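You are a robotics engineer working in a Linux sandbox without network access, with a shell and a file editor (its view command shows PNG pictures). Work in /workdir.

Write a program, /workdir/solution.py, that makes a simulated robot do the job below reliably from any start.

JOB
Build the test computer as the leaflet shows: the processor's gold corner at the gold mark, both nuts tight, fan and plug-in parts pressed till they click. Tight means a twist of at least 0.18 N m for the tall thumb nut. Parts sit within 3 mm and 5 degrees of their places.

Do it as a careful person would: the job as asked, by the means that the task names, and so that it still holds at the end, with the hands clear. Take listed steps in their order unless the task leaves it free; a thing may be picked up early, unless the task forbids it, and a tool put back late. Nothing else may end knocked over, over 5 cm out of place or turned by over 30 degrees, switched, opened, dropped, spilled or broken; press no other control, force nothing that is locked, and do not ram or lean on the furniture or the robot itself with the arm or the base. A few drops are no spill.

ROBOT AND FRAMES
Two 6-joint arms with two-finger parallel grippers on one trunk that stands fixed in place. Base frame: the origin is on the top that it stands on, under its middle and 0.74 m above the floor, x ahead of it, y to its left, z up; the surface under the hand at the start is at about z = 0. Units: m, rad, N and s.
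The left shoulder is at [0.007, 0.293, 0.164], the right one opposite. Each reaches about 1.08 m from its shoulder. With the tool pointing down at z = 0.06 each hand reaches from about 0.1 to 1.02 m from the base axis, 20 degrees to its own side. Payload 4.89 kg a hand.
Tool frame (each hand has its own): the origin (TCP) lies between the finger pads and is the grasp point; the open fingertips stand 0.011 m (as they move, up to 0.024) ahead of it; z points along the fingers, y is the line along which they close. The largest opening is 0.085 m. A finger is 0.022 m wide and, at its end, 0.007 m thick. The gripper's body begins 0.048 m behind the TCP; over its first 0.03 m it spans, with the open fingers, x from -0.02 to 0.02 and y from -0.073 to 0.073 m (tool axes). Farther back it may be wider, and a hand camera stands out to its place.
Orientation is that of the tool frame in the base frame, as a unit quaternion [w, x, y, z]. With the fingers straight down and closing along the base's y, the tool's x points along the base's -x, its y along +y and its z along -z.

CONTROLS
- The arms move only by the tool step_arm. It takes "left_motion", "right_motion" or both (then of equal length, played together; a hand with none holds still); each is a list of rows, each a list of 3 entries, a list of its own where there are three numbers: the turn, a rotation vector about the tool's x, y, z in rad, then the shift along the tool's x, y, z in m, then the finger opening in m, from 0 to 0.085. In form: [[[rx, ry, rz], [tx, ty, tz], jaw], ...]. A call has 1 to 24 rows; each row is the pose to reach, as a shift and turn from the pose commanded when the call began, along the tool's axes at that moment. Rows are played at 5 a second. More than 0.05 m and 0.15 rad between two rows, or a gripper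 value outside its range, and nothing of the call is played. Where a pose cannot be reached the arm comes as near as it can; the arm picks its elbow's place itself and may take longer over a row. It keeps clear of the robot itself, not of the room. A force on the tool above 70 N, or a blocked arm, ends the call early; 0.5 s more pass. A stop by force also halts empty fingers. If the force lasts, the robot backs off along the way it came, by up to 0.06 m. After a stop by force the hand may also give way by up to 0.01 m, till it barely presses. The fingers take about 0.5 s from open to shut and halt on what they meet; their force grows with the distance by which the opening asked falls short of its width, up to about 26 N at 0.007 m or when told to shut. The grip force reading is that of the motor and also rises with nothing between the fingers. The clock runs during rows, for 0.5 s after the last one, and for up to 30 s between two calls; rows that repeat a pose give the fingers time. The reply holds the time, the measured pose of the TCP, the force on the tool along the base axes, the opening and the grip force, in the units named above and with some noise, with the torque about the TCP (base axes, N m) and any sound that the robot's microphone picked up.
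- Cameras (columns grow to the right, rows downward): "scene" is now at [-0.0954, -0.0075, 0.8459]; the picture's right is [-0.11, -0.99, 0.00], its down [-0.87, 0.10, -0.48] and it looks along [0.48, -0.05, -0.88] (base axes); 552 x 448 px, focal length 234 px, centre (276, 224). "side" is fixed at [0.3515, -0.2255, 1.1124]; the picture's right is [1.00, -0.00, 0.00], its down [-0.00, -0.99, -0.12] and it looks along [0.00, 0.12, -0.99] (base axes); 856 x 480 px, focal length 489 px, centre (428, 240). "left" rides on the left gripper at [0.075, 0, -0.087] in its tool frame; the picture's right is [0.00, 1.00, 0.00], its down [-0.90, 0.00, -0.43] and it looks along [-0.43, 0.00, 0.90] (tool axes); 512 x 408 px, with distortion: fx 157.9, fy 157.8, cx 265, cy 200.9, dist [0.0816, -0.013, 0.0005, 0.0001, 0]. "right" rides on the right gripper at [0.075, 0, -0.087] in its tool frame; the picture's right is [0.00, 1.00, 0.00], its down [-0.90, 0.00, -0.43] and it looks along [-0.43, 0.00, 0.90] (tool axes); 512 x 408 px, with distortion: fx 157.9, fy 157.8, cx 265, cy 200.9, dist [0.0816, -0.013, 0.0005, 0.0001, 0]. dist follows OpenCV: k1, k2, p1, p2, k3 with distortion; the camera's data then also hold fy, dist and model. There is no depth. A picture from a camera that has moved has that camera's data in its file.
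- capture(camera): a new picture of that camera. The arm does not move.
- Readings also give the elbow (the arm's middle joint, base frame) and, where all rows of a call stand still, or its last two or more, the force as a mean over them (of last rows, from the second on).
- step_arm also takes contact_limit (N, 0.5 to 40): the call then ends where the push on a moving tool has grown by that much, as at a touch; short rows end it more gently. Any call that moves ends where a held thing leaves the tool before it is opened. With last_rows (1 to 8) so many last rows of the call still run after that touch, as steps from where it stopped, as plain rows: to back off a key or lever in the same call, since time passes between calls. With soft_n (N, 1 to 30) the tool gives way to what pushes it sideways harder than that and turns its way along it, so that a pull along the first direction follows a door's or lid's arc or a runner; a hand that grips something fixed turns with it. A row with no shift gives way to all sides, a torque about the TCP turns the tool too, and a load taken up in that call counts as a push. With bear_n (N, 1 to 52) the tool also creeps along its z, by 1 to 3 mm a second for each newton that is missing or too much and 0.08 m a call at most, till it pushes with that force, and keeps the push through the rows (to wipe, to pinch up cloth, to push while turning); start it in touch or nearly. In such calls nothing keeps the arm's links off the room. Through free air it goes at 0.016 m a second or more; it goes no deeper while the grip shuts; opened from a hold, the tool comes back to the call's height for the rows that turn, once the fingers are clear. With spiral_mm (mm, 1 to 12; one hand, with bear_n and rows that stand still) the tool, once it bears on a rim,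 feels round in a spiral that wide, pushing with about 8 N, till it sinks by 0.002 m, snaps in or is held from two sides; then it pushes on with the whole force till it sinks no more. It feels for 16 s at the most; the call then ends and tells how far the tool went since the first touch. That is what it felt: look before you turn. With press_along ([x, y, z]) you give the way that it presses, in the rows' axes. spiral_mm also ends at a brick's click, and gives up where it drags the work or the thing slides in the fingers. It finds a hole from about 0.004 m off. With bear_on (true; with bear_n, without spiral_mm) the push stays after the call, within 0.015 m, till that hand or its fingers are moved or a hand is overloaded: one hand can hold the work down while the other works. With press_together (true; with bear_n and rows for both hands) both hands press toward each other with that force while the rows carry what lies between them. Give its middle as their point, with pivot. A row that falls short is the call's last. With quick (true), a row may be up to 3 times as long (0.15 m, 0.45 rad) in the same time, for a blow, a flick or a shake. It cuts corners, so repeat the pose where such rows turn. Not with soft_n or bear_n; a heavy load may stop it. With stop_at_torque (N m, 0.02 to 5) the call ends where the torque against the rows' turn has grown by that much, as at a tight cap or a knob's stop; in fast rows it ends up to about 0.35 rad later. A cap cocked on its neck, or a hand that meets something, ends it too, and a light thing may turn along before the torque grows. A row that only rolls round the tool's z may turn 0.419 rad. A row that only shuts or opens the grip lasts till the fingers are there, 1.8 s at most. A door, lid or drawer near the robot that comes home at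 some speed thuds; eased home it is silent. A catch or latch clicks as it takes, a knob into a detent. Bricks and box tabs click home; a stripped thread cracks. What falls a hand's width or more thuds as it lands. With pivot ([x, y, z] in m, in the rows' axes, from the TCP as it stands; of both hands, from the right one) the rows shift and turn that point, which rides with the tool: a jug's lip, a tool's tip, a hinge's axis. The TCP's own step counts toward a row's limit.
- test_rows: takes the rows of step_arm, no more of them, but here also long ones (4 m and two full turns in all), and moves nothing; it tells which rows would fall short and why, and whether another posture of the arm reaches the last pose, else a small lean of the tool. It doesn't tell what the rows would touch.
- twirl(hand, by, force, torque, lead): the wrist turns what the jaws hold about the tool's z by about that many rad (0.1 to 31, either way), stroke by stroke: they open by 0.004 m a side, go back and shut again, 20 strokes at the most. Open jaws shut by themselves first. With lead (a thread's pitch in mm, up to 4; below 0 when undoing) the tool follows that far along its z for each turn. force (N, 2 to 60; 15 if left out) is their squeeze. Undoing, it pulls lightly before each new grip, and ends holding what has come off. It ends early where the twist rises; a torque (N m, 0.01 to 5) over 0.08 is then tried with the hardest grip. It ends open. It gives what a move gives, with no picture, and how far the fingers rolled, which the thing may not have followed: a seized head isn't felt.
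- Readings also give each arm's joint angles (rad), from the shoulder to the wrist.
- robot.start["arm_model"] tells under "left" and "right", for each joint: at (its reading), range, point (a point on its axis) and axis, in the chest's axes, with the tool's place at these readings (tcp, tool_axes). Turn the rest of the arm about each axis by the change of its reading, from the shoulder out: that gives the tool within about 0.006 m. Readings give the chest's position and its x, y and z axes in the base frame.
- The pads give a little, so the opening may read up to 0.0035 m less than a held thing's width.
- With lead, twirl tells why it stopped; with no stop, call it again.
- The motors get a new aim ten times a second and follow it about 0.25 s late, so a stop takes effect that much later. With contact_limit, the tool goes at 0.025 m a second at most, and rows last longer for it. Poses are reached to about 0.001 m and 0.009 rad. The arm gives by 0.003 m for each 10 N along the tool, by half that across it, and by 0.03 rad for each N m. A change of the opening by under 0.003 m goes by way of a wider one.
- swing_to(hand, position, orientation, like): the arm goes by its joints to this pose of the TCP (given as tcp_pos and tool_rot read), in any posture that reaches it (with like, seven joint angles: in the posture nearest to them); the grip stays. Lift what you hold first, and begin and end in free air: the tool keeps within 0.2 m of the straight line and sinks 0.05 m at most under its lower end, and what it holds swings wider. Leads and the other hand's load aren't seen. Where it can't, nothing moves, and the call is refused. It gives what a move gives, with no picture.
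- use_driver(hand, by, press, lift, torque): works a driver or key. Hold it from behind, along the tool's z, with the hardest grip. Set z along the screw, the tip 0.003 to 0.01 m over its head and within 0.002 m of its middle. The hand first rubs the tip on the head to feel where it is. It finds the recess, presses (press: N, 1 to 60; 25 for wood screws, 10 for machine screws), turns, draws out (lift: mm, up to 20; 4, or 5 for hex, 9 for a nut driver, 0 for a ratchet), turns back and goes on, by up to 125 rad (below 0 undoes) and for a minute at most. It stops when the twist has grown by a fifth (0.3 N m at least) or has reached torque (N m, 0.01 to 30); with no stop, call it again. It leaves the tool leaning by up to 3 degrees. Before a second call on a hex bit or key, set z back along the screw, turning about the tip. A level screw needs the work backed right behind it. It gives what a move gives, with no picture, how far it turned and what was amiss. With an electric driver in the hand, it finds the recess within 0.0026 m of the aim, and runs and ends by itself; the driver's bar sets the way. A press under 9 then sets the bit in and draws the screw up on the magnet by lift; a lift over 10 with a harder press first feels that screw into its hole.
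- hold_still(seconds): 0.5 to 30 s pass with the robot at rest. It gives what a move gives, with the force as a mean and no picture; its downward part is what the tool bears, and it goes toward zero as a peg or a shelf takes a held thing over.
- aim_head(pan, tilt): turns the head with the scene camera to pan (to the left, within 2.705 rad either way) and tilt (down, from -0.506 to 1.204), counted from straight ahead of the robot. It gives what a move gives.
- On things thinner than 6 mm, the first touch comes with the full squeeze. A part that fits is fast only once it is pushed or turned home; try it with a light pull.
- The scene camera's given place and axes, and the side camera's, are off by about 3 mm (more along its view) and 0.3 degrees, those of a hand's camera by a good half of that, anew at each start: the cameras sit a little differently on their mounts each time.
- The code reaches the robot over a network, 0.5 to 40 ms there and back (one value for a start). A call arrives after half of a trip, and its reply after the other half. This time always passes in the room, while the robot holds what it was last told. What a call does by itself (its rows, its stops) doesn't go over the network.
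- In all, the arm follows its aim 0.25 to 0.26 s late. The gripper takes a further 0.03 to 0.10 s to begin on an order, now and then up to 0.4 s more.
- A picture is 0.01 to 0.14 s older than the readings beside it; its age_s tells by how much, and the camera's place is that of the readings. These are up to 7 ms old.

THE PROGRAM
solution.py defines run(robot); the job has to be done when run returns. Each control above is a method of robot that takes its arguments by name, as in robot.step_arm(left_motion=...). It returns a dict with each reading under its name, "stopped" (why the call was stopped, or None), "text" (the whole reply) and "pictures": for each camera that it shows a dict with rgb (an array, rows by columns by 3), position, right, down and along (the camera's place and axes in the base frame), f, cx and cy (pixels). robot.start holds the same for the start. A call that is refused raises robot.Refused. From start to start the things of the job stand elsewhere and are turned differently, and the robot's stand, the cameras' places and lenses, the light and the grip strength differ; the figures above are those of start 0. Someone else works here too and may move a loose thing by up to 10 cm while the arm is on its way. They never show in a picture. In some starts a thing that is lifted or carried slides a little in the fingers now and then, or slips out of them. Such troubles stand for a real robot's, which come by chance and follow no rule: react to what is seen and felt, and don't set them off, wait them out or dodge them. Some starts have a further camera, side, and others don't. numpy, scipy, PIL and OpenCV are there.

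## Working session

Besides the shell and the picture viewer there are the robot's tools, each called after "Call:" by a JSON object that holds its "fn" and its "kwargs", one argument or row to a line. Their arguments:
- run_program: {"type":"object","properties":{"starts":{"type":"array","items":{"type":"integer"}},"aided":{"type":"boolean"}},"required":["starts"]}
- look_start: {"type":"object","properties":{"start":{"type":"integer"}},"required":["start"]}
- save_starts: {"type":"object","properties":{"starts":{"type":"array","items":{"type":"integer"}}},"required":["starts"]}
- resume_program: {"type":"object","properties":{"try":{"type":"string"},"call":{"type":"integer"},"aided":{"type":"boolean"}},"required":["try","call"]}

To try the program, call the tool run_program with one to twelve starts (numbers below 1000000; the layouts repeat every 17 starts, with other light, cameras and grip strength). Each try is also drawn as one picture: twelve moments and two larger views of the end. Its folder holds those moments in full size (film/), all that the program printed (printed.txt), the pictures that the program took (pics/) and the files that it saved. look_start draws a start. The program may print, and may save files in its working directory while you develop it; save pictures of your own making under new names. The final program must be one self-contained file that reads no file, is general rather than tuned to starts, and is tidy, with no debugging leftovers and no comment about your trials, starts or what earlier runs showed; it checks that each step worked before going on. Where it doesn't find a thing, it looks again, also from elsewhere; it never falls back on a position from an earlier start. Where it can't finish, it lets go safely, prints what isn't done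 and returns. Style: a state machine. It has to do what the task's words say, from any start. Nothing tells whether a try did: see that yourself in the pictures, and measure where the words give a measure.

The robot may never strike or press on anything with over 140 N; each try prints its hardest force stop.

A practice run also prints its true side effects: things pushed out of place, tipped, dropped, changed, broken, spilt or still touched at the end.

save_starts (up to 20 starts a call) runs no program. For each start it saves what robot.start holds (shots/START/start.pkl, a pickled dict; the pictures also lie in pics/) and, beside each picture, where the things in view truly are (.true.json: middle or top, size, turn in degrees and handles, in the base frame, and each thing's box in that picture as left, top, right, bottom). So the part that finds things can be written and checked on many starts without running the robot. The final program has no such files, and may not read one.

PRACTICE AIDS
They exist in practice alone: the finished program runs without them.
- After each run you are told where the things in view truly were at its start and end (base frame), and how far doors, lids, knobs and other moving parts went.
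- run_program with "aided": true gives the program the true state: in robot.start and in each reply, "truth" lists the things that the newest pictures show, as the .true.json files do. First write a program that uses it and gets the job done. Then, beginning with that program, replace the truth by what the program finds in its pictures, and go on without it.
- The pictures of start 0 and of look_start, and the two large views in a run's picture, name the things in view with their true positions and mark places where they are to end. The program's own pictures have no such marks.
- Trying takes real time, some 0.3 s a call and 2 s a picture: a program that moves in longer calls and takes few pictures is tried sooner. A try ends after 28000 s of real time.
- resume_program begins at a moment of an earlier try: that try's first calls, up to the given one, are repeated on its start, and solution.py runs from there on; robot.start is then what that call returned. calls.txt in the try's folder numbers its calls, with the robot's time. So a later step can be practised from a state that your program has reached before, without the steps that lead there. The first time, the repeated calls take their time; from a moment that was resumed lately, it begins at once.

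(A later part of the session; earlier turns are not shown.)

```bash
cd /workdir && cat src/c_view.py src/d_models.py
```

```text
# ----------------------------------------------------------------------------
# Pictures
# ----------------------------------------------------------------------------

CHANCE = np.random.default_rng(0)


class View:
    """A picture together with the place it was taken from."""

    def __init__(self, picture, hand, tool, arms):
        self.rgb = picture["rgb"].astype(np.float32)
        self.focal = np.array([picture["f"], picture["fy"]])
        self.centre = np.array([picture["cx"], picture["cy"]])
        self.dist = np.asarray(picture["dist"], float)
        self.hand, self.tool = hand, tool
        # The fingers may stand behind a thing as well as before it; the rest of the robot just hides what it covers.
        self.fingers = fingers(hand.opening).grown(1.0).at(tool) + hand_boxes(round(hand.other.opening)).at(hand.other.tool)
        inner = np.pad(np.ones(np.subtract(self.rgb.shape[:2], 6), np.uint8), 3)
        self.free = self.masked(inner, (knuckles(hand.opening) + PALM[:6]).grown(1.0).at(tool) + arms)

    @property
    def pose(self):
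        return self.tool @ self.hand.mount

    def masked(self, image, boxes):
        image = image.copy()
        cube = np.array([p for p in itertools.product(np.linspace(-1, 1, 7), repeat=3) if max(map(abs, p)) == 1])
        for pose, half in zip(boxes.poses, boxes.halves):
            local = carry(inverse(self.pose) @ pose, cube * half)
            local = local[norm(local[:, :2]) < 2.3 * local[:, 2]]
            if len(local) > 2:
                cv2.fillConvexPoly(image, cv2.convexHull(self.pixels(local).round().astype(np.int32)), 0)
        return image

    @property
    def eye(self):
        return self.pose[:3, 3]

    def pixels(self, local):
        """Pixels of points given in the camera's frame."""
        flat = local[..., :2] / np.maximum(local[..., 2:], 1e-3)
        x, y = flat[..., 0], flat[..., 1]
        k1, k2, p1, p2, _ = self.dist
        square = np.minimum(x * x + y * y, 4.5)
        scale = 1 + square * (k1 + k2 * square)
        bent = np.stack([x * scale + p2 * square, y * scale + p1 * square], -1)
        bent += 2 * flat * np.clip(p2 * x + p1 * y, -0.01, 0.01)[..., None]
        return np.clip(bent * self.focal + self.centre, -5000, 5000)

    def cells(self, local):
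        """Like pixels, but quick and rough: whole columns and rows, for coordinates that run along the second axis."""
        scale = 1 / np.maximum(local[:, 2], 1)
        x, y = local[:, 0] * scale, local[:, 1] * scale
        square = np.minimum(x * x + y * y, 4.5)
        scale = (1 + square * (float(self.dist[0]) + float(self.dist[1]) * square)) * float(self.focal.mean())
        x, y = x * scale + float(self.centre[0] + 0.5), y * scale + float(self.centre[1] + 0.5)
        height, width = self.free.shape
        return x + 1j * y, np.clip(y, 0, height - 1).astype(np.int32) * width + np.clip(x, 0, width - 1).astype(np.int32)

    def project(self, points):
        return self.pixels(carry(inverse(self.pose), points))

    def rays(self, pixels):
        matrix = np.array([[self.focal[0], 0, self.centre[0]], [0, self.focal[1], self.centre[1]], [0, 0, 1]])
        flat = cv2.undistortPointsIter(np.asarray(pixels, float).reshape(-1, 1, 2), matrix, self.dist, None, None,
                                       (cv2.TERM_CRITERIA_COUNT, 25, 0)).reshape(-1, 2)
        return np.c_[flat, np.ones(len(flat))] @ self.pose[:3, :3].T

    def sample(self, image, pixels, how=cv2.INTER_LINEAR):
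        flat = pixels.reshape(-1, 2).astype(np.float32)
        padded = np.vstack([flat, np.zeros((1024 - len(flat) % 1024, 2), np.float32)]).reshape(-1, 1024, 2)
        values = cv2.remap(image, padded, None, how)
        return values.reshape((-1,) + image.shape[2:])[:len(flat)].reshape(pixels.shape[:-1] + image.shape[2:])

    def sees(self, points, screens=None):
        """Which points lie in the picture with nothing known in front of them."""
        seen = self.sample(self.free, self.project(points), cv2.INTER_NEAREST) > 0
        screens = self.fingers if screens is None else self.fingers + screens
        if len(screens) and seen.any():
            front = points[seen] + 0.5 * unit(self.eye - points[seen])
            seen[seen] = ~screens.crossed(front, self.eye).any(1)
        return seen

    def grey(self):
        """The colour of the pale things in a wide view."""
        pixels = self.rgb[self.free > 0]
        return np.median(pixels[pixels.min(1) > np.percentile(pixels.min(1), 75)], 0)

    def colours(self):
        """For each pixel, how well it has each of the colours."""
        rgb = cv2.GaussianBlur(self.rgb, (0, 0), 0.7) / self.hand.white.astype(np.float32) + 0.05
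        red, blue = np.log(rgb[..., 0] / rgb[..., 1]), np.log(rgb[..., 2] / rgb[..., 1])
        squares = np.dstack([(red - one) ** 2 + (blue - two) ** 2 for one, two in HUES])
        shares = np.exp((squares.min(-1, keepdims=True) - squares) / 0.02)
        shares /= shares.sum(-1, keepdims=True)
        dark = np.clip((0.6 - rgb.max(-1)) / 0.2, 0, 1) * np.clip(1.6 - np.hypot(red, blue) / 0.22, 0, 1)
        shares *= 1 - dark[..., None]
        return (np.dstack([shares, dark, shares[..., GREY] + dark]) * self.clear[..., None]).astype(np.float16)

    def clear(self):
        """Where no part of the robot is in the picture."""
        return self.masked(self.free, self.fingers)

    @functools.lru_cache(maxsize=64)
    def grain(self, blur):
        """The way that edges run near each pixel, as a complex number with the doubled angle."""
        across, down = (cv2.Sobel(self.rgb, cv2.CV_32F, *order) / 8 for order in ((1, 0), (0, 1)))
        field = ((down - 1j * across) ** 2).sum(-1)
        strength = np.sqrt(abs(field)) / (cv2.blur(self.rgb.mean(-1), (3, 3)) + 40)
        ridge = np.maximum(strength - 0.8 * cv2.GaussianBlur(strength, (0, 0), 2.0), 0)
        field *= self.clear * ridge / np.hypot(cv2.dilate(ridge, np.ones((5, 5))), 0.03) / (abs(field) + 1e-6)
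        field = np.hypot(1, blur / 0.7) * ndimage.gaussian_filter(field, blur)
        return (field / np.maximum(abs(field), 1)).astype(np.complex64)

    def edges_across(self, pixels, normals, reach):
        """At half-pixel steps along each normal: how clear an edge lies there (0 to 1), and where exactly."""
        steps = np.arange(-np.ceil(reach) - 2, np.ceil(reach) + 2.1, 0.5)
        line = pixels[:, None] + steps[:, None] * normals[:, None]
        sideways = normals[:, None, ::-1] * (0.8, -0.8)
        profile = sum(self.sample(self.rgb, line + k * sideways, cv2.INTER_CUBIC) for k in (-1, 0, 1)) / 3
        slope = norm(profile[:, 2:] - profile[:, :-2])
        before, middle, after = slope[:, :-2], slope[:, 1:-1], slope[:, 2:]
        contrast = middle / (profile[:, 2:-2].mean(-1) + 40)
        peaks = (middle >= before) & (middle > after)
        places = steps[2:-2] + peaks * 0.25 * (after - before) / np.maximum(2 * middle - before - after, 1e-6)
        return peaks * contrast ** 2 / (contrast ** 2 + 0.1 ** 2), places


def trace(view, shape, pose, reach, screens=None):
    """The visible edge points of a shape, their pixels, normals and lengths, and the picture's edges near them."""
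    edges = shape.edges_from(carry(inverse(pose), view.eye))
    edges = edges[view.sees(carry(pose, edges[:, :3]), screens) & (edges[:, 15] > 0)]
    pixels = view.project(carry(pose, edges[:, :3]))
    along = view.project(carry(pose, edges[:, :3] + edges[:, 3:6])) - pixels
    normals = unit(along)[:, ::-1] * (1, -1)
    return edges[:, :3], pixels, normals, edges[:, 14] * norm(along), *view.edges_across(pixels, normals, reach)


def consensus(clarity, slopes, lengths, numbers, slack, reach):
    """The change of the numbers for which most points land on an edge, lest each settle on a neighbouring one."""
    some = np.searchsorted(np.cumsum(lengths), spread(0, 1, 1 / min(len(lengths), 80 * len(numbers))) * lengths.sum())
    clarity, slopes = np.pad(clarity[some], ((0, 0), (2, 2))), slopes[some]
    scatter = np.linalg.cholesky(np.linalg.inv(slopes.T @ slopes / len(some) / reach ** 2 + np.diag(1 / slack ** 2)))
    width, crowd = clarity.shape[1], np.zeros((1, len(numbers)))
    for scale, blur in zip(np.geomspace(1.2, 0.25, 4 + len(numbers)), np.geomspace(1.8, 1.2, 4 + len(numbers))):
        steps = CHANCE.normal(size=(400, len(numbers))) * (CHANCE.random((400, len(numbers))) < 4 / len(numbers))
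        crowd = np.r_[crowd, np.resize(crowd, steps.shape) + scale * CHANCE.uniform(0.2, 1, (400, 1)) * steps @ scatter.T]
        cells = np.clip(2 * crowd @ slopes.T + width / 2, 0, width - 1).astype(int) + width * np.arange(len(some))
        votes = 2.5 * blur * ndimage.gaussian_filter1d(clarity, blur, axis=1).take(cells).mean(1)
        crowd = crowd[np.argsort(0.008 * norm((numbers + crowd) / slack) ** 2 - votes)[:20]]
    return crowd[0]


def adjust(sightings, local_pose, slack, reaches, screens=None):
    """Find the numbers for which the shapes' edges lie on the pictures' edges.

    sightings: pairs of a view and a shape; local_pose(numbers, view, shape): the shape in the camera's frame;
    slack: how far each number is expected to lie from zero; reaches: how many pixels to search in each round.
    Returns the numbers and the share of the edges that agree.
    """
    numbers, slack, agreement = np.zeros(len(slack)), np.asarray(slack, float), 0.0
    for reach in reaches:
        traces = [trace(view, shape, view.pose @ local_pose(numbers, view, shape), reach, screens) for view, shape in sightings]
        lengths, clarity, places = (np.concatenate([one[k] for one in traces]) for k in (3, 4, 5))
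        if len(lengths) < 5:
            return numbers, 0.0
        slopes = np.array([np.concatenate([((view.pixels(carry(local_pose(step, view, shape), points)) - pixels) * normals).sum(1)
                                           for (view, shape), (points, pixels, normals, *_) in zip(sightings, traces)])
                           for step in numbers + 0.02 * np.eye(len(numbers))]).T / 0.02
        change = consensus(clarity, slopes, lengths, numbers, slack, reach) if reach > 2 else np.zeros(len(numbers))
        for width in (1.2, 0.8, 0.55, 0.45):
            errors = places - (slopes @ change)[:, None]
            nearest = np.arange(len(places)), np.argmax(clarity * np.exp(-0.5 * (errors / 1.2) ** 2), 1)
            weights = lengths * clarity[nearest] / (1 + (errors[nearest] / width) ** 2) ** 2
            normal = slopes.T @ (slopes * weights[:, None]) + np.diag(1 / slack ** 2)
            change = np.linalg.solve(normal, slopes.T @ (places[nearest] * weights) - numbers / slack ** 2)
        numbers += change
        agreement = np.average(clarity[nearest] * np.exp(-0.5 * (errors[nearest] / 0.7) ** 2), weights=lengths)
    return numbers, agreement


def fit(shape, pose, views, slack, reaches, screens=None, pivot=None):
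    """The pose near the given one at which a shape's edges match the views, and how well they agree.

    The slack is along the axes of the pivot; by default those are the base's axes at the shape's middle.
    """
    pivot = frame(None, carry(pose, shape.edges[:, :3].mean(0))) if pivot is None else pivot
    rest = inverse(pivot) @ pose
    seen_from = {view: inverse(view.pose) @ pivot for view in views}
    numbers, agreement = adjust([(view, shape) for view in views], lambda six, view, _: seen_from[view] @ twist(six) @ rest,
                                slack, reaches, screens)
    return pivot @ twist(numbers) @ rest, agreement


# ----------------------------------------------------------------------------
# The kit. Fixed things are given in the frame of the mainboard: its middle on the table, with the base's axes.
# ----------------------------------------------------------------------------

CORNERS = list(itertools.product((-1, 1), repeat=2))
MEMORY_ROWS = (-58, -78, -98, -118)
STUDS = ((35, 75), (35, -19))


def around(middle, size):
    return middle - size / 2, middle + size / 2


def socket(shape, x, y, outer, mouth, top, colour):
    shape.box(around(x, outer[0]), around(y, outer[1]), (20, top), colour)
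    shape.outline(around(x, mouth[0]), around(y, mouth[1]), top)


def mainboard_shape():
    shape = Shape(step=3.0, face_step=10.0).box((-85, 85), (-125, 125), (18, 20), GREEN, weight=0.3)
    for row, colour in zip(MEMORY_ROWS, (RED, BLUE, RED, BLUE)):
        socket(shape, 2, row, (132, 8.15), (128.6, 3.8), 27, colour)
        for end in (-67.8, 71.8):
            shape.box(around(end, 4.4), around(row, 5.9), (20, 33.7))
    socket(shape, -30, 45, (9, 48), (4.5, 43), 30, DARK)
    socket(shape, -71, 35, (25, 92), (21.4, 88.4), 29, None)
    socket(shape, 26.7, 115.8, (77.4, 19.4), (72, 14.1), 46, DARK)
    shape.box(around(-61, 14), around(-33, 16), (20, 29))
    for y in (-29, -37):
        shape.outline(around(-61, 4.7), around(y, 4.7), 29)
    shape.box(around(35, 36.6), around(28, 36.6), (20, 26), GREY)
    for i, j in CORNERS:
        shape.box(sorted((35 + 19.5 * i, 35 + 23.25 * i)), sorted((28 + 11.75 * j, 28 + 23.25 * j)), (20, 33.7), weight=0.5)
        shape.box(sorted((35 + 11.75 * i, 35 + 23.25 * i)), sorted((28 + 19.5 * j, 28 + 23.25 * j)), (20, 33.7), weight=0.5)
    for x, y in STUDS:
        shape.cylinder(x, y, 5.5, (20, 39)).cylinder(x, y, 2.9, (39, 55.5))
    shape.box(around(-18, 22), around(-28, 22), (20, 21.6), DARK)
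    shape.box(around(-55, 14), around(105, 14), (20, 21.6), DARK)
    return shape


def kit_shape():
    """The kitting board with its holders."""
    shape = Shape(step=4.0, face_step=20.0).box(around(45, 300), around(0, 760), (0, 8), GREY, weight=0.5)
    shape.box((-90, 90), (-130, 130), (8, 18), weight=0)
    for i, j in CORNERS:
        shape.box(sorted((91 * i, 97 * i)), sorted((105 * j, 137 * j)), (8, 22), weight=0)
        shape.box(sorted((65 * i, 97 * i)), sorted((131 * j, 137 * j)), (8, 22), weight=0)
    holders = [(10, 225, 39.5, 39.5, 17.6), (10, 340, 31.6, 31.6, 17.5), (-65, 330, 15.7, 23.6, 19), (120, 325, 84, 26.6, 28),
               (105, -215, 17, 96.5, 30), (140, -320, 24, 59, 12.3)] + [(-15, -190 - 40 * k, 145.5, 18, 22) for k in range(4)]
    for x, y, length, width, top in holders:
        shape.box(around(x, length), around(y, width), (8, top))
    for y in (190, 260):
        shape.box(around(-65, 26), around(y, 26), (8, 18), weight=0)
    for y in (190, 250):
        shape.cylinder(85, y, 2.8, (8, 26.6))
    return shape


LEAN = turn(Y, 27)


def leaflet_shape():
    """The leaflet, which leans back on a strut; the origin is the middle of its foot."""
    shape = Shape(step=6.0, face_step=25.0).box((0, 2), around(0, 420), (0, 297), GREY)
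    return shape


BENCH = (block((-378, 462), (-600, 600), (-50, 0)) + block((464, 600), (-900, 1500), (0, 1500))
         + block((-900, 600), (-750, -615), (0, 1500)) + block((-200, 462), (640, 1500), (0, 280)))
MAST = (rod((0, 0, 0), (0, 0, 60), 55) + block((-90, 78), (-28, 28), (60, 105)) + beam((-70, 0, 100), (-95, 0, 800), 25, 25))


def processor_shape():
    shape = Shape(1.5, 1.5).box(around(0, 37.5), around(0, 37.5), (0, 1.6), GREEN)
    return shape.box(around(0, 30.5), around(0, 30.5), (1.6, 4.8), GREY).paint((-15, -9), (9, 15), (4, 5), GOLD, 8)


def copper_shape():
    return Shape().box(around(0, 37.4), around(0, 37.4), (0, 8), COPPER)


def cooler_shape():
    shape = Shape(2.0, 5.0).box(around(0, 50), around(0, 50), (0, 30.2), METAL, weight=0.7).hatch((-22, 22), (-22, 22), 30.2)
    for side in (-1, 1):
        shape.box(around(0, 21.7), sorted((25 * side, 56.8 * side)), (0, 5), METAL)
        shape.ring(0, 47 * side, 5, 3.8, weight=3).ring(0, 47 * side, 0, 3.8, -1, weight=3)
    for i, j in CORNERS:
        shape.cylinder(20 * i, 20 * j, 1.5, (30, 37.3), weight=1.5)
    return shape


def nut_shape():
    shape = Shape(1.5, 1.5).cylinder(0, 0, 12.4, (27.6, 38), GREY).cylinder(0, 0, 5.8, (0, 27.6), GREY)
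    return shape.ring(0, 0, 38, 3.5, weight=2).paint((-2, 2), (-2, 2), (37, 39), DARK, 8)


def fan_shape():
    shape = Shape().box(around(0, 49.8), around(0, 49.8), (0, 15), DARK).ring(0, 0, 15, 23, weight=0.3)
    return shape.ring(0, 0, 15, 8.05).paint((-6, 6), (-6, 6), (14.9, 16), GREY, 3)


def memory_shape(colour):
    shape = Shape(3.0, 4.0).box(around(0, 126), around(0, 5.8), (5.5, 33.2), colour)
    shape.box(around(0, 133.4), around(0, 1.3), (5, 32), weight=0.5)
    return shape.box(around(0, 126), around(0, 1.3), (0, 5), GOLD, weight=0.5)


def card_shape():
    shape = Shape().box(around(0, 1.6), around(0, 80), (8, 53), GREEN).box(around(0, 1.6), around(0, 40), (0, 8), GOLD)
    return shape.box((-2.4, 2.4), (-18.5, 6.5), (31.8, 51.9), DARK).box((-13, -0.8), (20, 40), (34, 50), GREY)


def buzzer_shape():
    shape = Shape(1.2, 2.0).cylinder(0, 0, 8.2, (7.6, 22.4), DARK)
    return shape.cylinder(0, 3.9, 0.9, (0, 7.6)).cylinder(0, -3.9, 0.9, (0, 7.6))


def battery_shape():
    return Shape(2.5, 4.0).box(around(0, 17.2), around(0, 83.7), (0.8, 20), CYAN)


def disk_shape():
    return Shape(3.0, 6.0).box(around(0, 69), around(0, 11.8), (0.5, 99.3), GREY)
```

```bash
cd /workdir && cat src/e_parts.py src/f_find.py
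```

```text
# ----------------------------------------------------------------------------
# The parts, and the ways to hold them
# ----------------------------------------------------------------------------

def flat_holds(xs, ys, zs, across="xy"):
    """Places to pinch a box; the jaws close along each hold's y."""
    whole = block(xs, ys, zs)
    ways = {"x": turn(Z, 90), "y": SAME, "z": turn(X, 90)}
    return total(Boxes(whole.poses @ ways[axis], abs(whole.halves @ ways[axis][:3, :3])) for axis in across)


def round_holds(radius, zs):
    return total(block((-1, 1), (-radius, radius), zs).at(turn(Z, angle)) for angle in range(0, 180, 15))


class Grip:
    """The tool's pose in the part's frame, the width and middle of what it pinches, and a cost for weak or lopsided holds."""

    def __init__(self, pose, width, core, cost):
        self.pose, self.width, self.core, self.cost = pose, width, core, cost


def grips_on(pose, half, middle):
    section = np.array([(x, 0, z) for x in spread(-half[0], half[0], 1) for z in spread(-half[2], half[2], 1)])
    width = round(2 * half[1], 1)
    for square, slant in itertools.product((0, 90, 180, 270), (0, -20, 20, 45)):
        facing = pose @ turn(Y, square + slant)
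        points = carry(turn(Y, -square - slant), section)
        side = points[:, 0].max()
        offsets = list(np.linspace(10 - side, side - 10, 1 + 2 * min(3, int((side - 10) / 5)))) if side > 15 else [0]
        for offset in offsets + ([-side - 5, side + 5] if 4 < side < 15 else []):
            strip = points[abs(points[:, 0] - offset) < 11]
            entry = strip[:, 2].min() - 0.5
            for depth in (2.5, 4, 6, 8.5, 12, 17, 24):
                touched = strip[strip[:, 2] < entry + depth]
                breadth, _, bite = np.ptp(touched, axis=0) + 1
                if depth < bite + 4.5:
                    lever = carry(inverse(facing), middle) - touched.mean(0)
                    cost = (0.12 * abs(slant) + 0.12 * abs(lever[0]) + 0.04 * abs(lever[2]) + 20 / depth + 4 / bite
                            + 15 / np.hypot(breadth, bite) + 0.15 * (depth - bite))
                    tool = facing @ shift(offset, 0, entry + depth - tip_depth(width))
                    yield from (Grip(tool @ turn(Z, flip), width, pose[:3, 3], cost) for flip in (0, 180))


LAID, CLICKED, SCREWED = range(3)


class Design:
    """A kind of part.

    holds: where it may be pinched; turns: under how many turns about its upright it is the same;
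    rests: how it may lie, the likeliest first; lead: how far above its seat it begins to fit in;
    fastening: what keeps it there; rolls: whether it is round about its upright.
    """

    def __init__(self, shape, holds, turns, rests, lead, fastening, rolls=False):
        self.shape, self.holds, self.rests, self.lead = shape, holds, rests, lead
        self.fastening, self.rolls = fastening, rolls
        self.entered = 1.8 if fastening == LAID else 7 if fastening == SCREWED else 0.75 * min(lead, 7)
        self.turns = [turn(Z, 360 * k / turns) for k in range(turns)]
        self.middle, self.size = shape.middle, shape.size

    def grips(self):
        every = [grip for pose, half in zip(self.holds.poses, self.holds.halves) for grip in grips_on(pose, half, self.middle)]
        return sorted(every, key=lambda grip: grip.cost)


UPRIGHT, UPTURNED = SAME, turn(Y, 180)
ON_EDGE_OR_FLAT = [UPRIGHT, turn(X, 90), turn(X, -90)]
MEMORY_HOLDS = flat_holds(around(0, 126), around(0, 5.8), (7, 33.2), "y") + flat_holds(around(0, 126), around(0, 4), (0, 33.2), "z")
CARD_HOLDS = flat_holds(around(0, 1.6), around(0, 80), (8, 53), "x") + total(flat_holds(around(0, 1.6), ys, (8, 53), "z")
                                                                              for ys in ((25, 40), (-40, -25)))

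PROCESSOR = Design(processor_shape(), flat_holds(around(0, 37.5), around(0, 37.5), (0, 1.6)), 1, [UPRIGHT, UPTURNED], 12, LAID)
COPPER_BLOCK = Design(copper_shape(), flat_holds(around(0, 37.4), around(0, 37.4), (3.5, 8)), 4, [UPRIGHT], 5, LAID)
COOLER = Design(cooler_shape(), flat_holds(around(0, 50), around(0, 50), (0, 30), "x"), 2, [UPRIGHT], 17, LAID)
NUT = Design(nut_shape(), round_holds(12.7, (28, 38)), 12, [UPRIGHT, turn(X, 77), UPTURNED], 11, SCREWED, rolls=True)
FAN = Design(fan_shape(), flat_holds(around(0, 50), around(0, 50), (0, 15)), 4, [UPRIGHT, UPTURNED], 7, CLICKED)
RED_MEMORY = Design(memory_shape(RED), MEMORY_HOLDS, 1, ON_EDGE_OR_FLAT, 13, CLICKED)
BLUE_MEMORY = Design(memory_shape(BLUE), MEMORY_HOLDS, 1, ON_EDGE_OR_FLAT, 13, CLICKED)
CARD = Design(card_shape(), CARD_HOLDS, 1, [turn(X, 9) @ turn(Y, -90), turn(Y, 90)], 9, CLICKED)
BUZZER = Design(buzzer_shape(), round_holds(8.3, (8, 22.4)), 2, [turn(Y, 90), UPTURNED], 8, CLICKED, rolls=True)
BATTERY = Design(battery_shape(), flat_holds(around(0, 18), around(0, 85), (0, 21), "xz"), 2, [UPRIGHT, turn(Y, 90)], 9, CLICKED)
DISK = Design(disk_shape(), flat_holds(around(0, 70), around(0, 12), (0, 100), "yx"), 1, ON_EDGE_OR_FLAT, 26, CLICKED)


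class Part:
    """One part: its seat on the mainboard, its holder if it comes in one, and where it is now (None: not known)."""

    def __init__(self, name, design, seat, holder=None):
        self.name, self.design, self.seat = name, design, shift(*seat)
        self.holder = holder and shift(*holder)
        self.pose = None
        self.fitted = False
        self.decoys = []  # places where something only looked like it

    @property
    def boxes(self):
        return self.design.shape.boxes.at(self.pose)

    @property
    def middle(self):
        return carry(self.pose, self.design.middle)

    @property
    def top(self):
        return self.boxes.bounds()[1][:, 2].max()


def parts_list():
    """The parts in the leaflet's order."""
    memory = zip((RED_MEMORY, BLUE_MEMORY) * 2, MEMORY_ROWS, (-230, -190, -270, -310))
    return [Part("processor", PROCESSOR, (35, 28, 26), (-65, 190, 18)),
            Part("copper block", COPPER_BLOCK, (35, 28, 31), (-65, 260, 18)),
            Part("cooler", COOLER, (35, 28, 39)),
            *(Part(f"nut {k + 1}", NUT, (x, y, 44)) for k, (x, y) in enumerate(STUDS)),
            Part("fan", FAN, (35, 28, 69)),
            *(Part(f"memory module {k + 1}", design, (2, row, 21), (-15, y, 8)) for k, (design, row, y) in enumerate(memory)),
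            Part("network card", CARD, (-30, 45, 22)),
            Part("buzzer", BUZZER, (-61, -33, 21)),
            Part("battery", BATTERY, (-71, 35, 20)),
            Part("disk drive", DISK, (26.7, 115.8, 20), (120, 325, 8))]


# ----------------------------------------------------------------------------
# Finding things
# ----------------------------------------------------------------------------

def middles_of(shape, poses):
    return poses[..., :3, :3] @ shape.middle + poses[..., :3, 3]


def likeness(shape, poses, views, blur=0.7, count=90):
    """For each of many poses: how much the views look as if the shape were there. About 1 is a good likeness."""
    middles = middles_of(shape, poses)
    _, _, usual_length, usual_area = shape.sketch(np.argmax(abs(DIRECTIONS) @ (1 / shape.size)), count)
    evidence, weights = np.zeros(len(poses)), np.full(len(poses), 0.03)
    for view in views:
        distances = norm(middles - view.eye)
        chosen = np.nonzero((distances < 320 + max(shape.size)) & ((middles - view.eye) @ view.pose[:3, 2] > 0.45 * distances))[0]
        for some in np.array_split(chosen, len(chosen) // 500 + 1) if len(chosen) else []:
            local = (inverse(view.pose) @ poses[some])[:, :3].astype(np.float32)
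            sights = np.einsum("ni,nij->nj", view.eye - middles[some], poses[some, :3, :3])
            directions, which = np.unique(np.argmax(sights.astype(np.float32) @ DIRECTIONS.T, 1), return_inverse=True)
            points, colours, lengths, areas = (np.array(many)[which] for many in zip(*(shape.sketch(k, count) for k in directions)))
            spots, cells = view.cells(local[:, :, :3] @ points + local[:, :, 3:])
            on_edges, _, on_faces, outside = np.split(cells, (count, 2 * count, 3 * count), axis=1)
            along = (spots[:, count:2 * count] - spots[:, :count]) ** 2
            edges = ((view.grain(blur).take(on_edges) * along.conj()).real / (abs(along) + 1e-6)).mean(1)
            faces, beside = (view.colours.take(where * view.colours.shape[2] + colour).mean(1, dtype=np.float32)
                             for where, colour in ((on_faces, colours), (outside, shape.colour)))
            edges_seen, faces_seen = view.clear.take(on_edges).mean(1), view.clear.take(on_faces).mean(1)
            score = (1.6 * (edges - 0.1 * edges_seen) * np.sqrt(lengths / usual_length)
                     + (faces - 0.45 * faces_seen - 0.4 * beside) * np.sqrt(areas / usual_area))
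            weight = (200 / distances[some]) ** 2 * edges_seen
            evidence[some] += weight * np.maximum(score, 0.3 * score)
            weights[some] += weight * edges_seen
    return evidence / weights


def jiggled(poses, pivot, slack, axes=SAME[:3, :3]):
    """Each pose shifted and turned by chance about its own pivot point, along the given axes."""
    steps = CHANCE.normal(size=(len(poses), 2, 3)) * np.reshape(slack, (2, 3)) * CHANCE.uniform(0.1, 1.3, (len(poses), 2, 1))
    moved = poses.copy()
    moved[:, :3, :3] = Rotation.from_rotvec(steps[:, 1] @ axes.T, degrees=True).as_matrix() @ poses[:, :3, :3]
    moved[:, :3, 3] += (poses[:, :3, :3] - moved[:, :3, :3]) @ pivot + steps[:, 0] @ axes.T
    return moved


def climb(shape, crowds, views, slack, cost=None, pivot=None, axes=SAME[:3, :3]):
    """Improve rival crowds of poses by ever smaller chance steps, dropping the worse crowds on the way.

    Returns pairs of a merit (the likeness less the cost) and a pose, the best first.
    """
    pivot = shape.middle if pivot is None else pivot
    for scale, blur, count, keep, rivals in ((1, 2.2, 36, 24, 10), (0.6, 1.2, 60, 16, 5), (0.25, 0.7, 90, 8, 5)):
        young = np.array(crowds)
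        crowds, scores = young[:, :0], np.zeros((len(young), 0))
        for generation in range(5):
            flat = young.reshape(-1, 4, 4)
            merit = likeness(shape, flat, views, blur, count) - (cost(flat) if cost else 0)
            crowds, scores = np.concatenate([crowds, young], 1), np.c_[scores, merit.reshape(len(young), -1)]
            best = np.arange(len(young))[:, None], np.argsort(-scores, 1)[:, :keep]
            crowds, scores = crowds[best], scores[best]
            parents = crowds[:, np.arange(120 + 500 // len(crowds)) % crowds.shape[1]]
            young = jiggled(parents.reshape(-1, 4, 4), pivot, np.multiply(slack, scale * 0.85 ** generation), axes).reshape(parents.shape)
        leading = np.argsort(-scores[:, 0])[:rivals]
        crowds, scores = crowds[leading], scores[leading]
    return list(zip(scores[:, 0], crowds[:, 0]))


class Floor:
    """A map of how high the known things reach, in cells of 2 mm."""

    def __init__(self, things):
        self.heights = np.zeros((800, 800), np.float32)
        for corners in sorted(things.corners(), key=lambda corners: corners[:, 2].max()):
            if corners[:, 2].min() < 58 and corners[:, 2].max() > 0:
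                outline = cv2.convexHull((corners[:, 1::-1] / 2 + 400).round().astype(np.int32))
                cv2.fillConvexPoly(self.heights, outline, corners[:, 2].max())
        self.heights = cv2.erode(self.heights, np.ones((3, 3)))

    def under(self, x, y):
        return self.heights[tuple(np.clip(value / 2 + 400.5, 0, 799).astype(np.int32) for value in (x, y))]

    def sunk(self, shape, poses):
        """How far the shape would have to rise to rest on the things."""
        hull = shape.edges[::len(shape.edges) // 100 + 1, :3].T.astype(np.float32)
        x, y, z = np.moveaxis(poses[:, :3, :3].astype(np.float32) @ hull + poses[:, :3, 3:].astype(np.float32), 1, 0)
        return (self.under(x, y) - z).max(1)


def search(design, views, things, places, wariness):
    """The likeliest poses of a part that lies at one of the places, each with its merit.

    wariness: what is taken off where the part does not lie in its usual way.
    """
    shape, floor = design.shape, Floor(things)
    places = places[floor.under(places[:, 0], places[:, 1]) < 90]
    middles = places + (floor.under(places[:, 0], places[:, 1]) + 0.6 * min(shape.size))[:, None] * Z
    hints = np.zeros((2, len(places)))
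    for view in views:
        busy = np.minimum(1, 6 * cv2.blur(abs(view.grain(0.7)), (21, 21)))
        tinted = np.minimum(1, 2 * cv2.blur(view.colours[..., shape.colour].astype(np.float32), (11, 11)))
        both = np.dstack([busy * tinted, view.clear]).astype(np.float32)
        hints += view.sample(both, view.project(middles)).T * (200 / norm(middles - view.eye)) ** 3
    odds = (hints[0] / (hints[1] + 0.1)) ** 2 + 1e-4
    count = 15000 + 3 * len(places)

    shares = 0.4 ** np.arange(len(design.rests))
    poses = np.array(design.rests)[CHANCE.choice(len(shares), count, p=shares / shares.sum())]
    tilts = CHANCE.normal(size=(count, 3)) * (1, 1, 0) * CHANCE.choice((0, 0, 10, 30), (count, 1))
    spins = Rotation.from_rotvec(CHANCE.uniform(0, 360, (count, 1)) * Z, degrees=True) * Rotation.from_rotvec(tilts, degrees=True)
    poses[:, :3, :3] = spins.as_matrix() @ poses[:, :3, :3]
    poses[:, :3, 3] = places[CHANCE.choice(len(places), count, p=odds / odds.sum())] - poses[:, :3, :3] @ shape.middle
    poses[:, :2, 3] += CHANCE.uniform(-2.5, 2.5, (count, 2))
    poses[:, 2, 3] += np.concatenate([floor.sunk(shape, some) for some in np.array_split(poses, count // 2000)])

    scores, middles, crowds = likeness(shape, poses, views, 2.2, 20), middles_of(shape, poses), []
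    for _ in range(6 + min(20, len(places) // 200)):
        near = np.nonzero(norm(middles - middles[np.argmax(scores)]) < 6 + 0.15 * max(shape.size))[0]
        crowds.append(poses[np.resize(near[np.argsort(-scores[near])], 100)])
        scores[near] -= 0.25

    def oddness(poses):
        unusual = np.argmax(poses[:, 2, :3] @ np.array(design.rests)[:, 2, :3].T, 1) > 0
        aloft = np.maximum(middles_of(shape, poses)[:, 2] - 30, 0)
        return 0.05 * np.clip(abs(floor.sunk(shape, poses)) - 0.7, 0, 8) + 0.006 * aloft + wariness * unusual

    return climb(shape, crowds, views, (4, 4, 4, 10, 10, 10), oddness)


def best_of(shape, poses, views):
    """The likeness and the pose of the likeliest among many."""
    scores = likeness(shape, np.array(poses), views, 2.2, 120)
    return scores.max(), poses[np.argmax(scores)]


def grid_of(middle, half_x, half_y):
    return np.array([(middle[0] + x, middle[1] + y, 0) for x in spread(-half_x, half_x, 5) for y in spread(-half_y, half_y, 5)])
```

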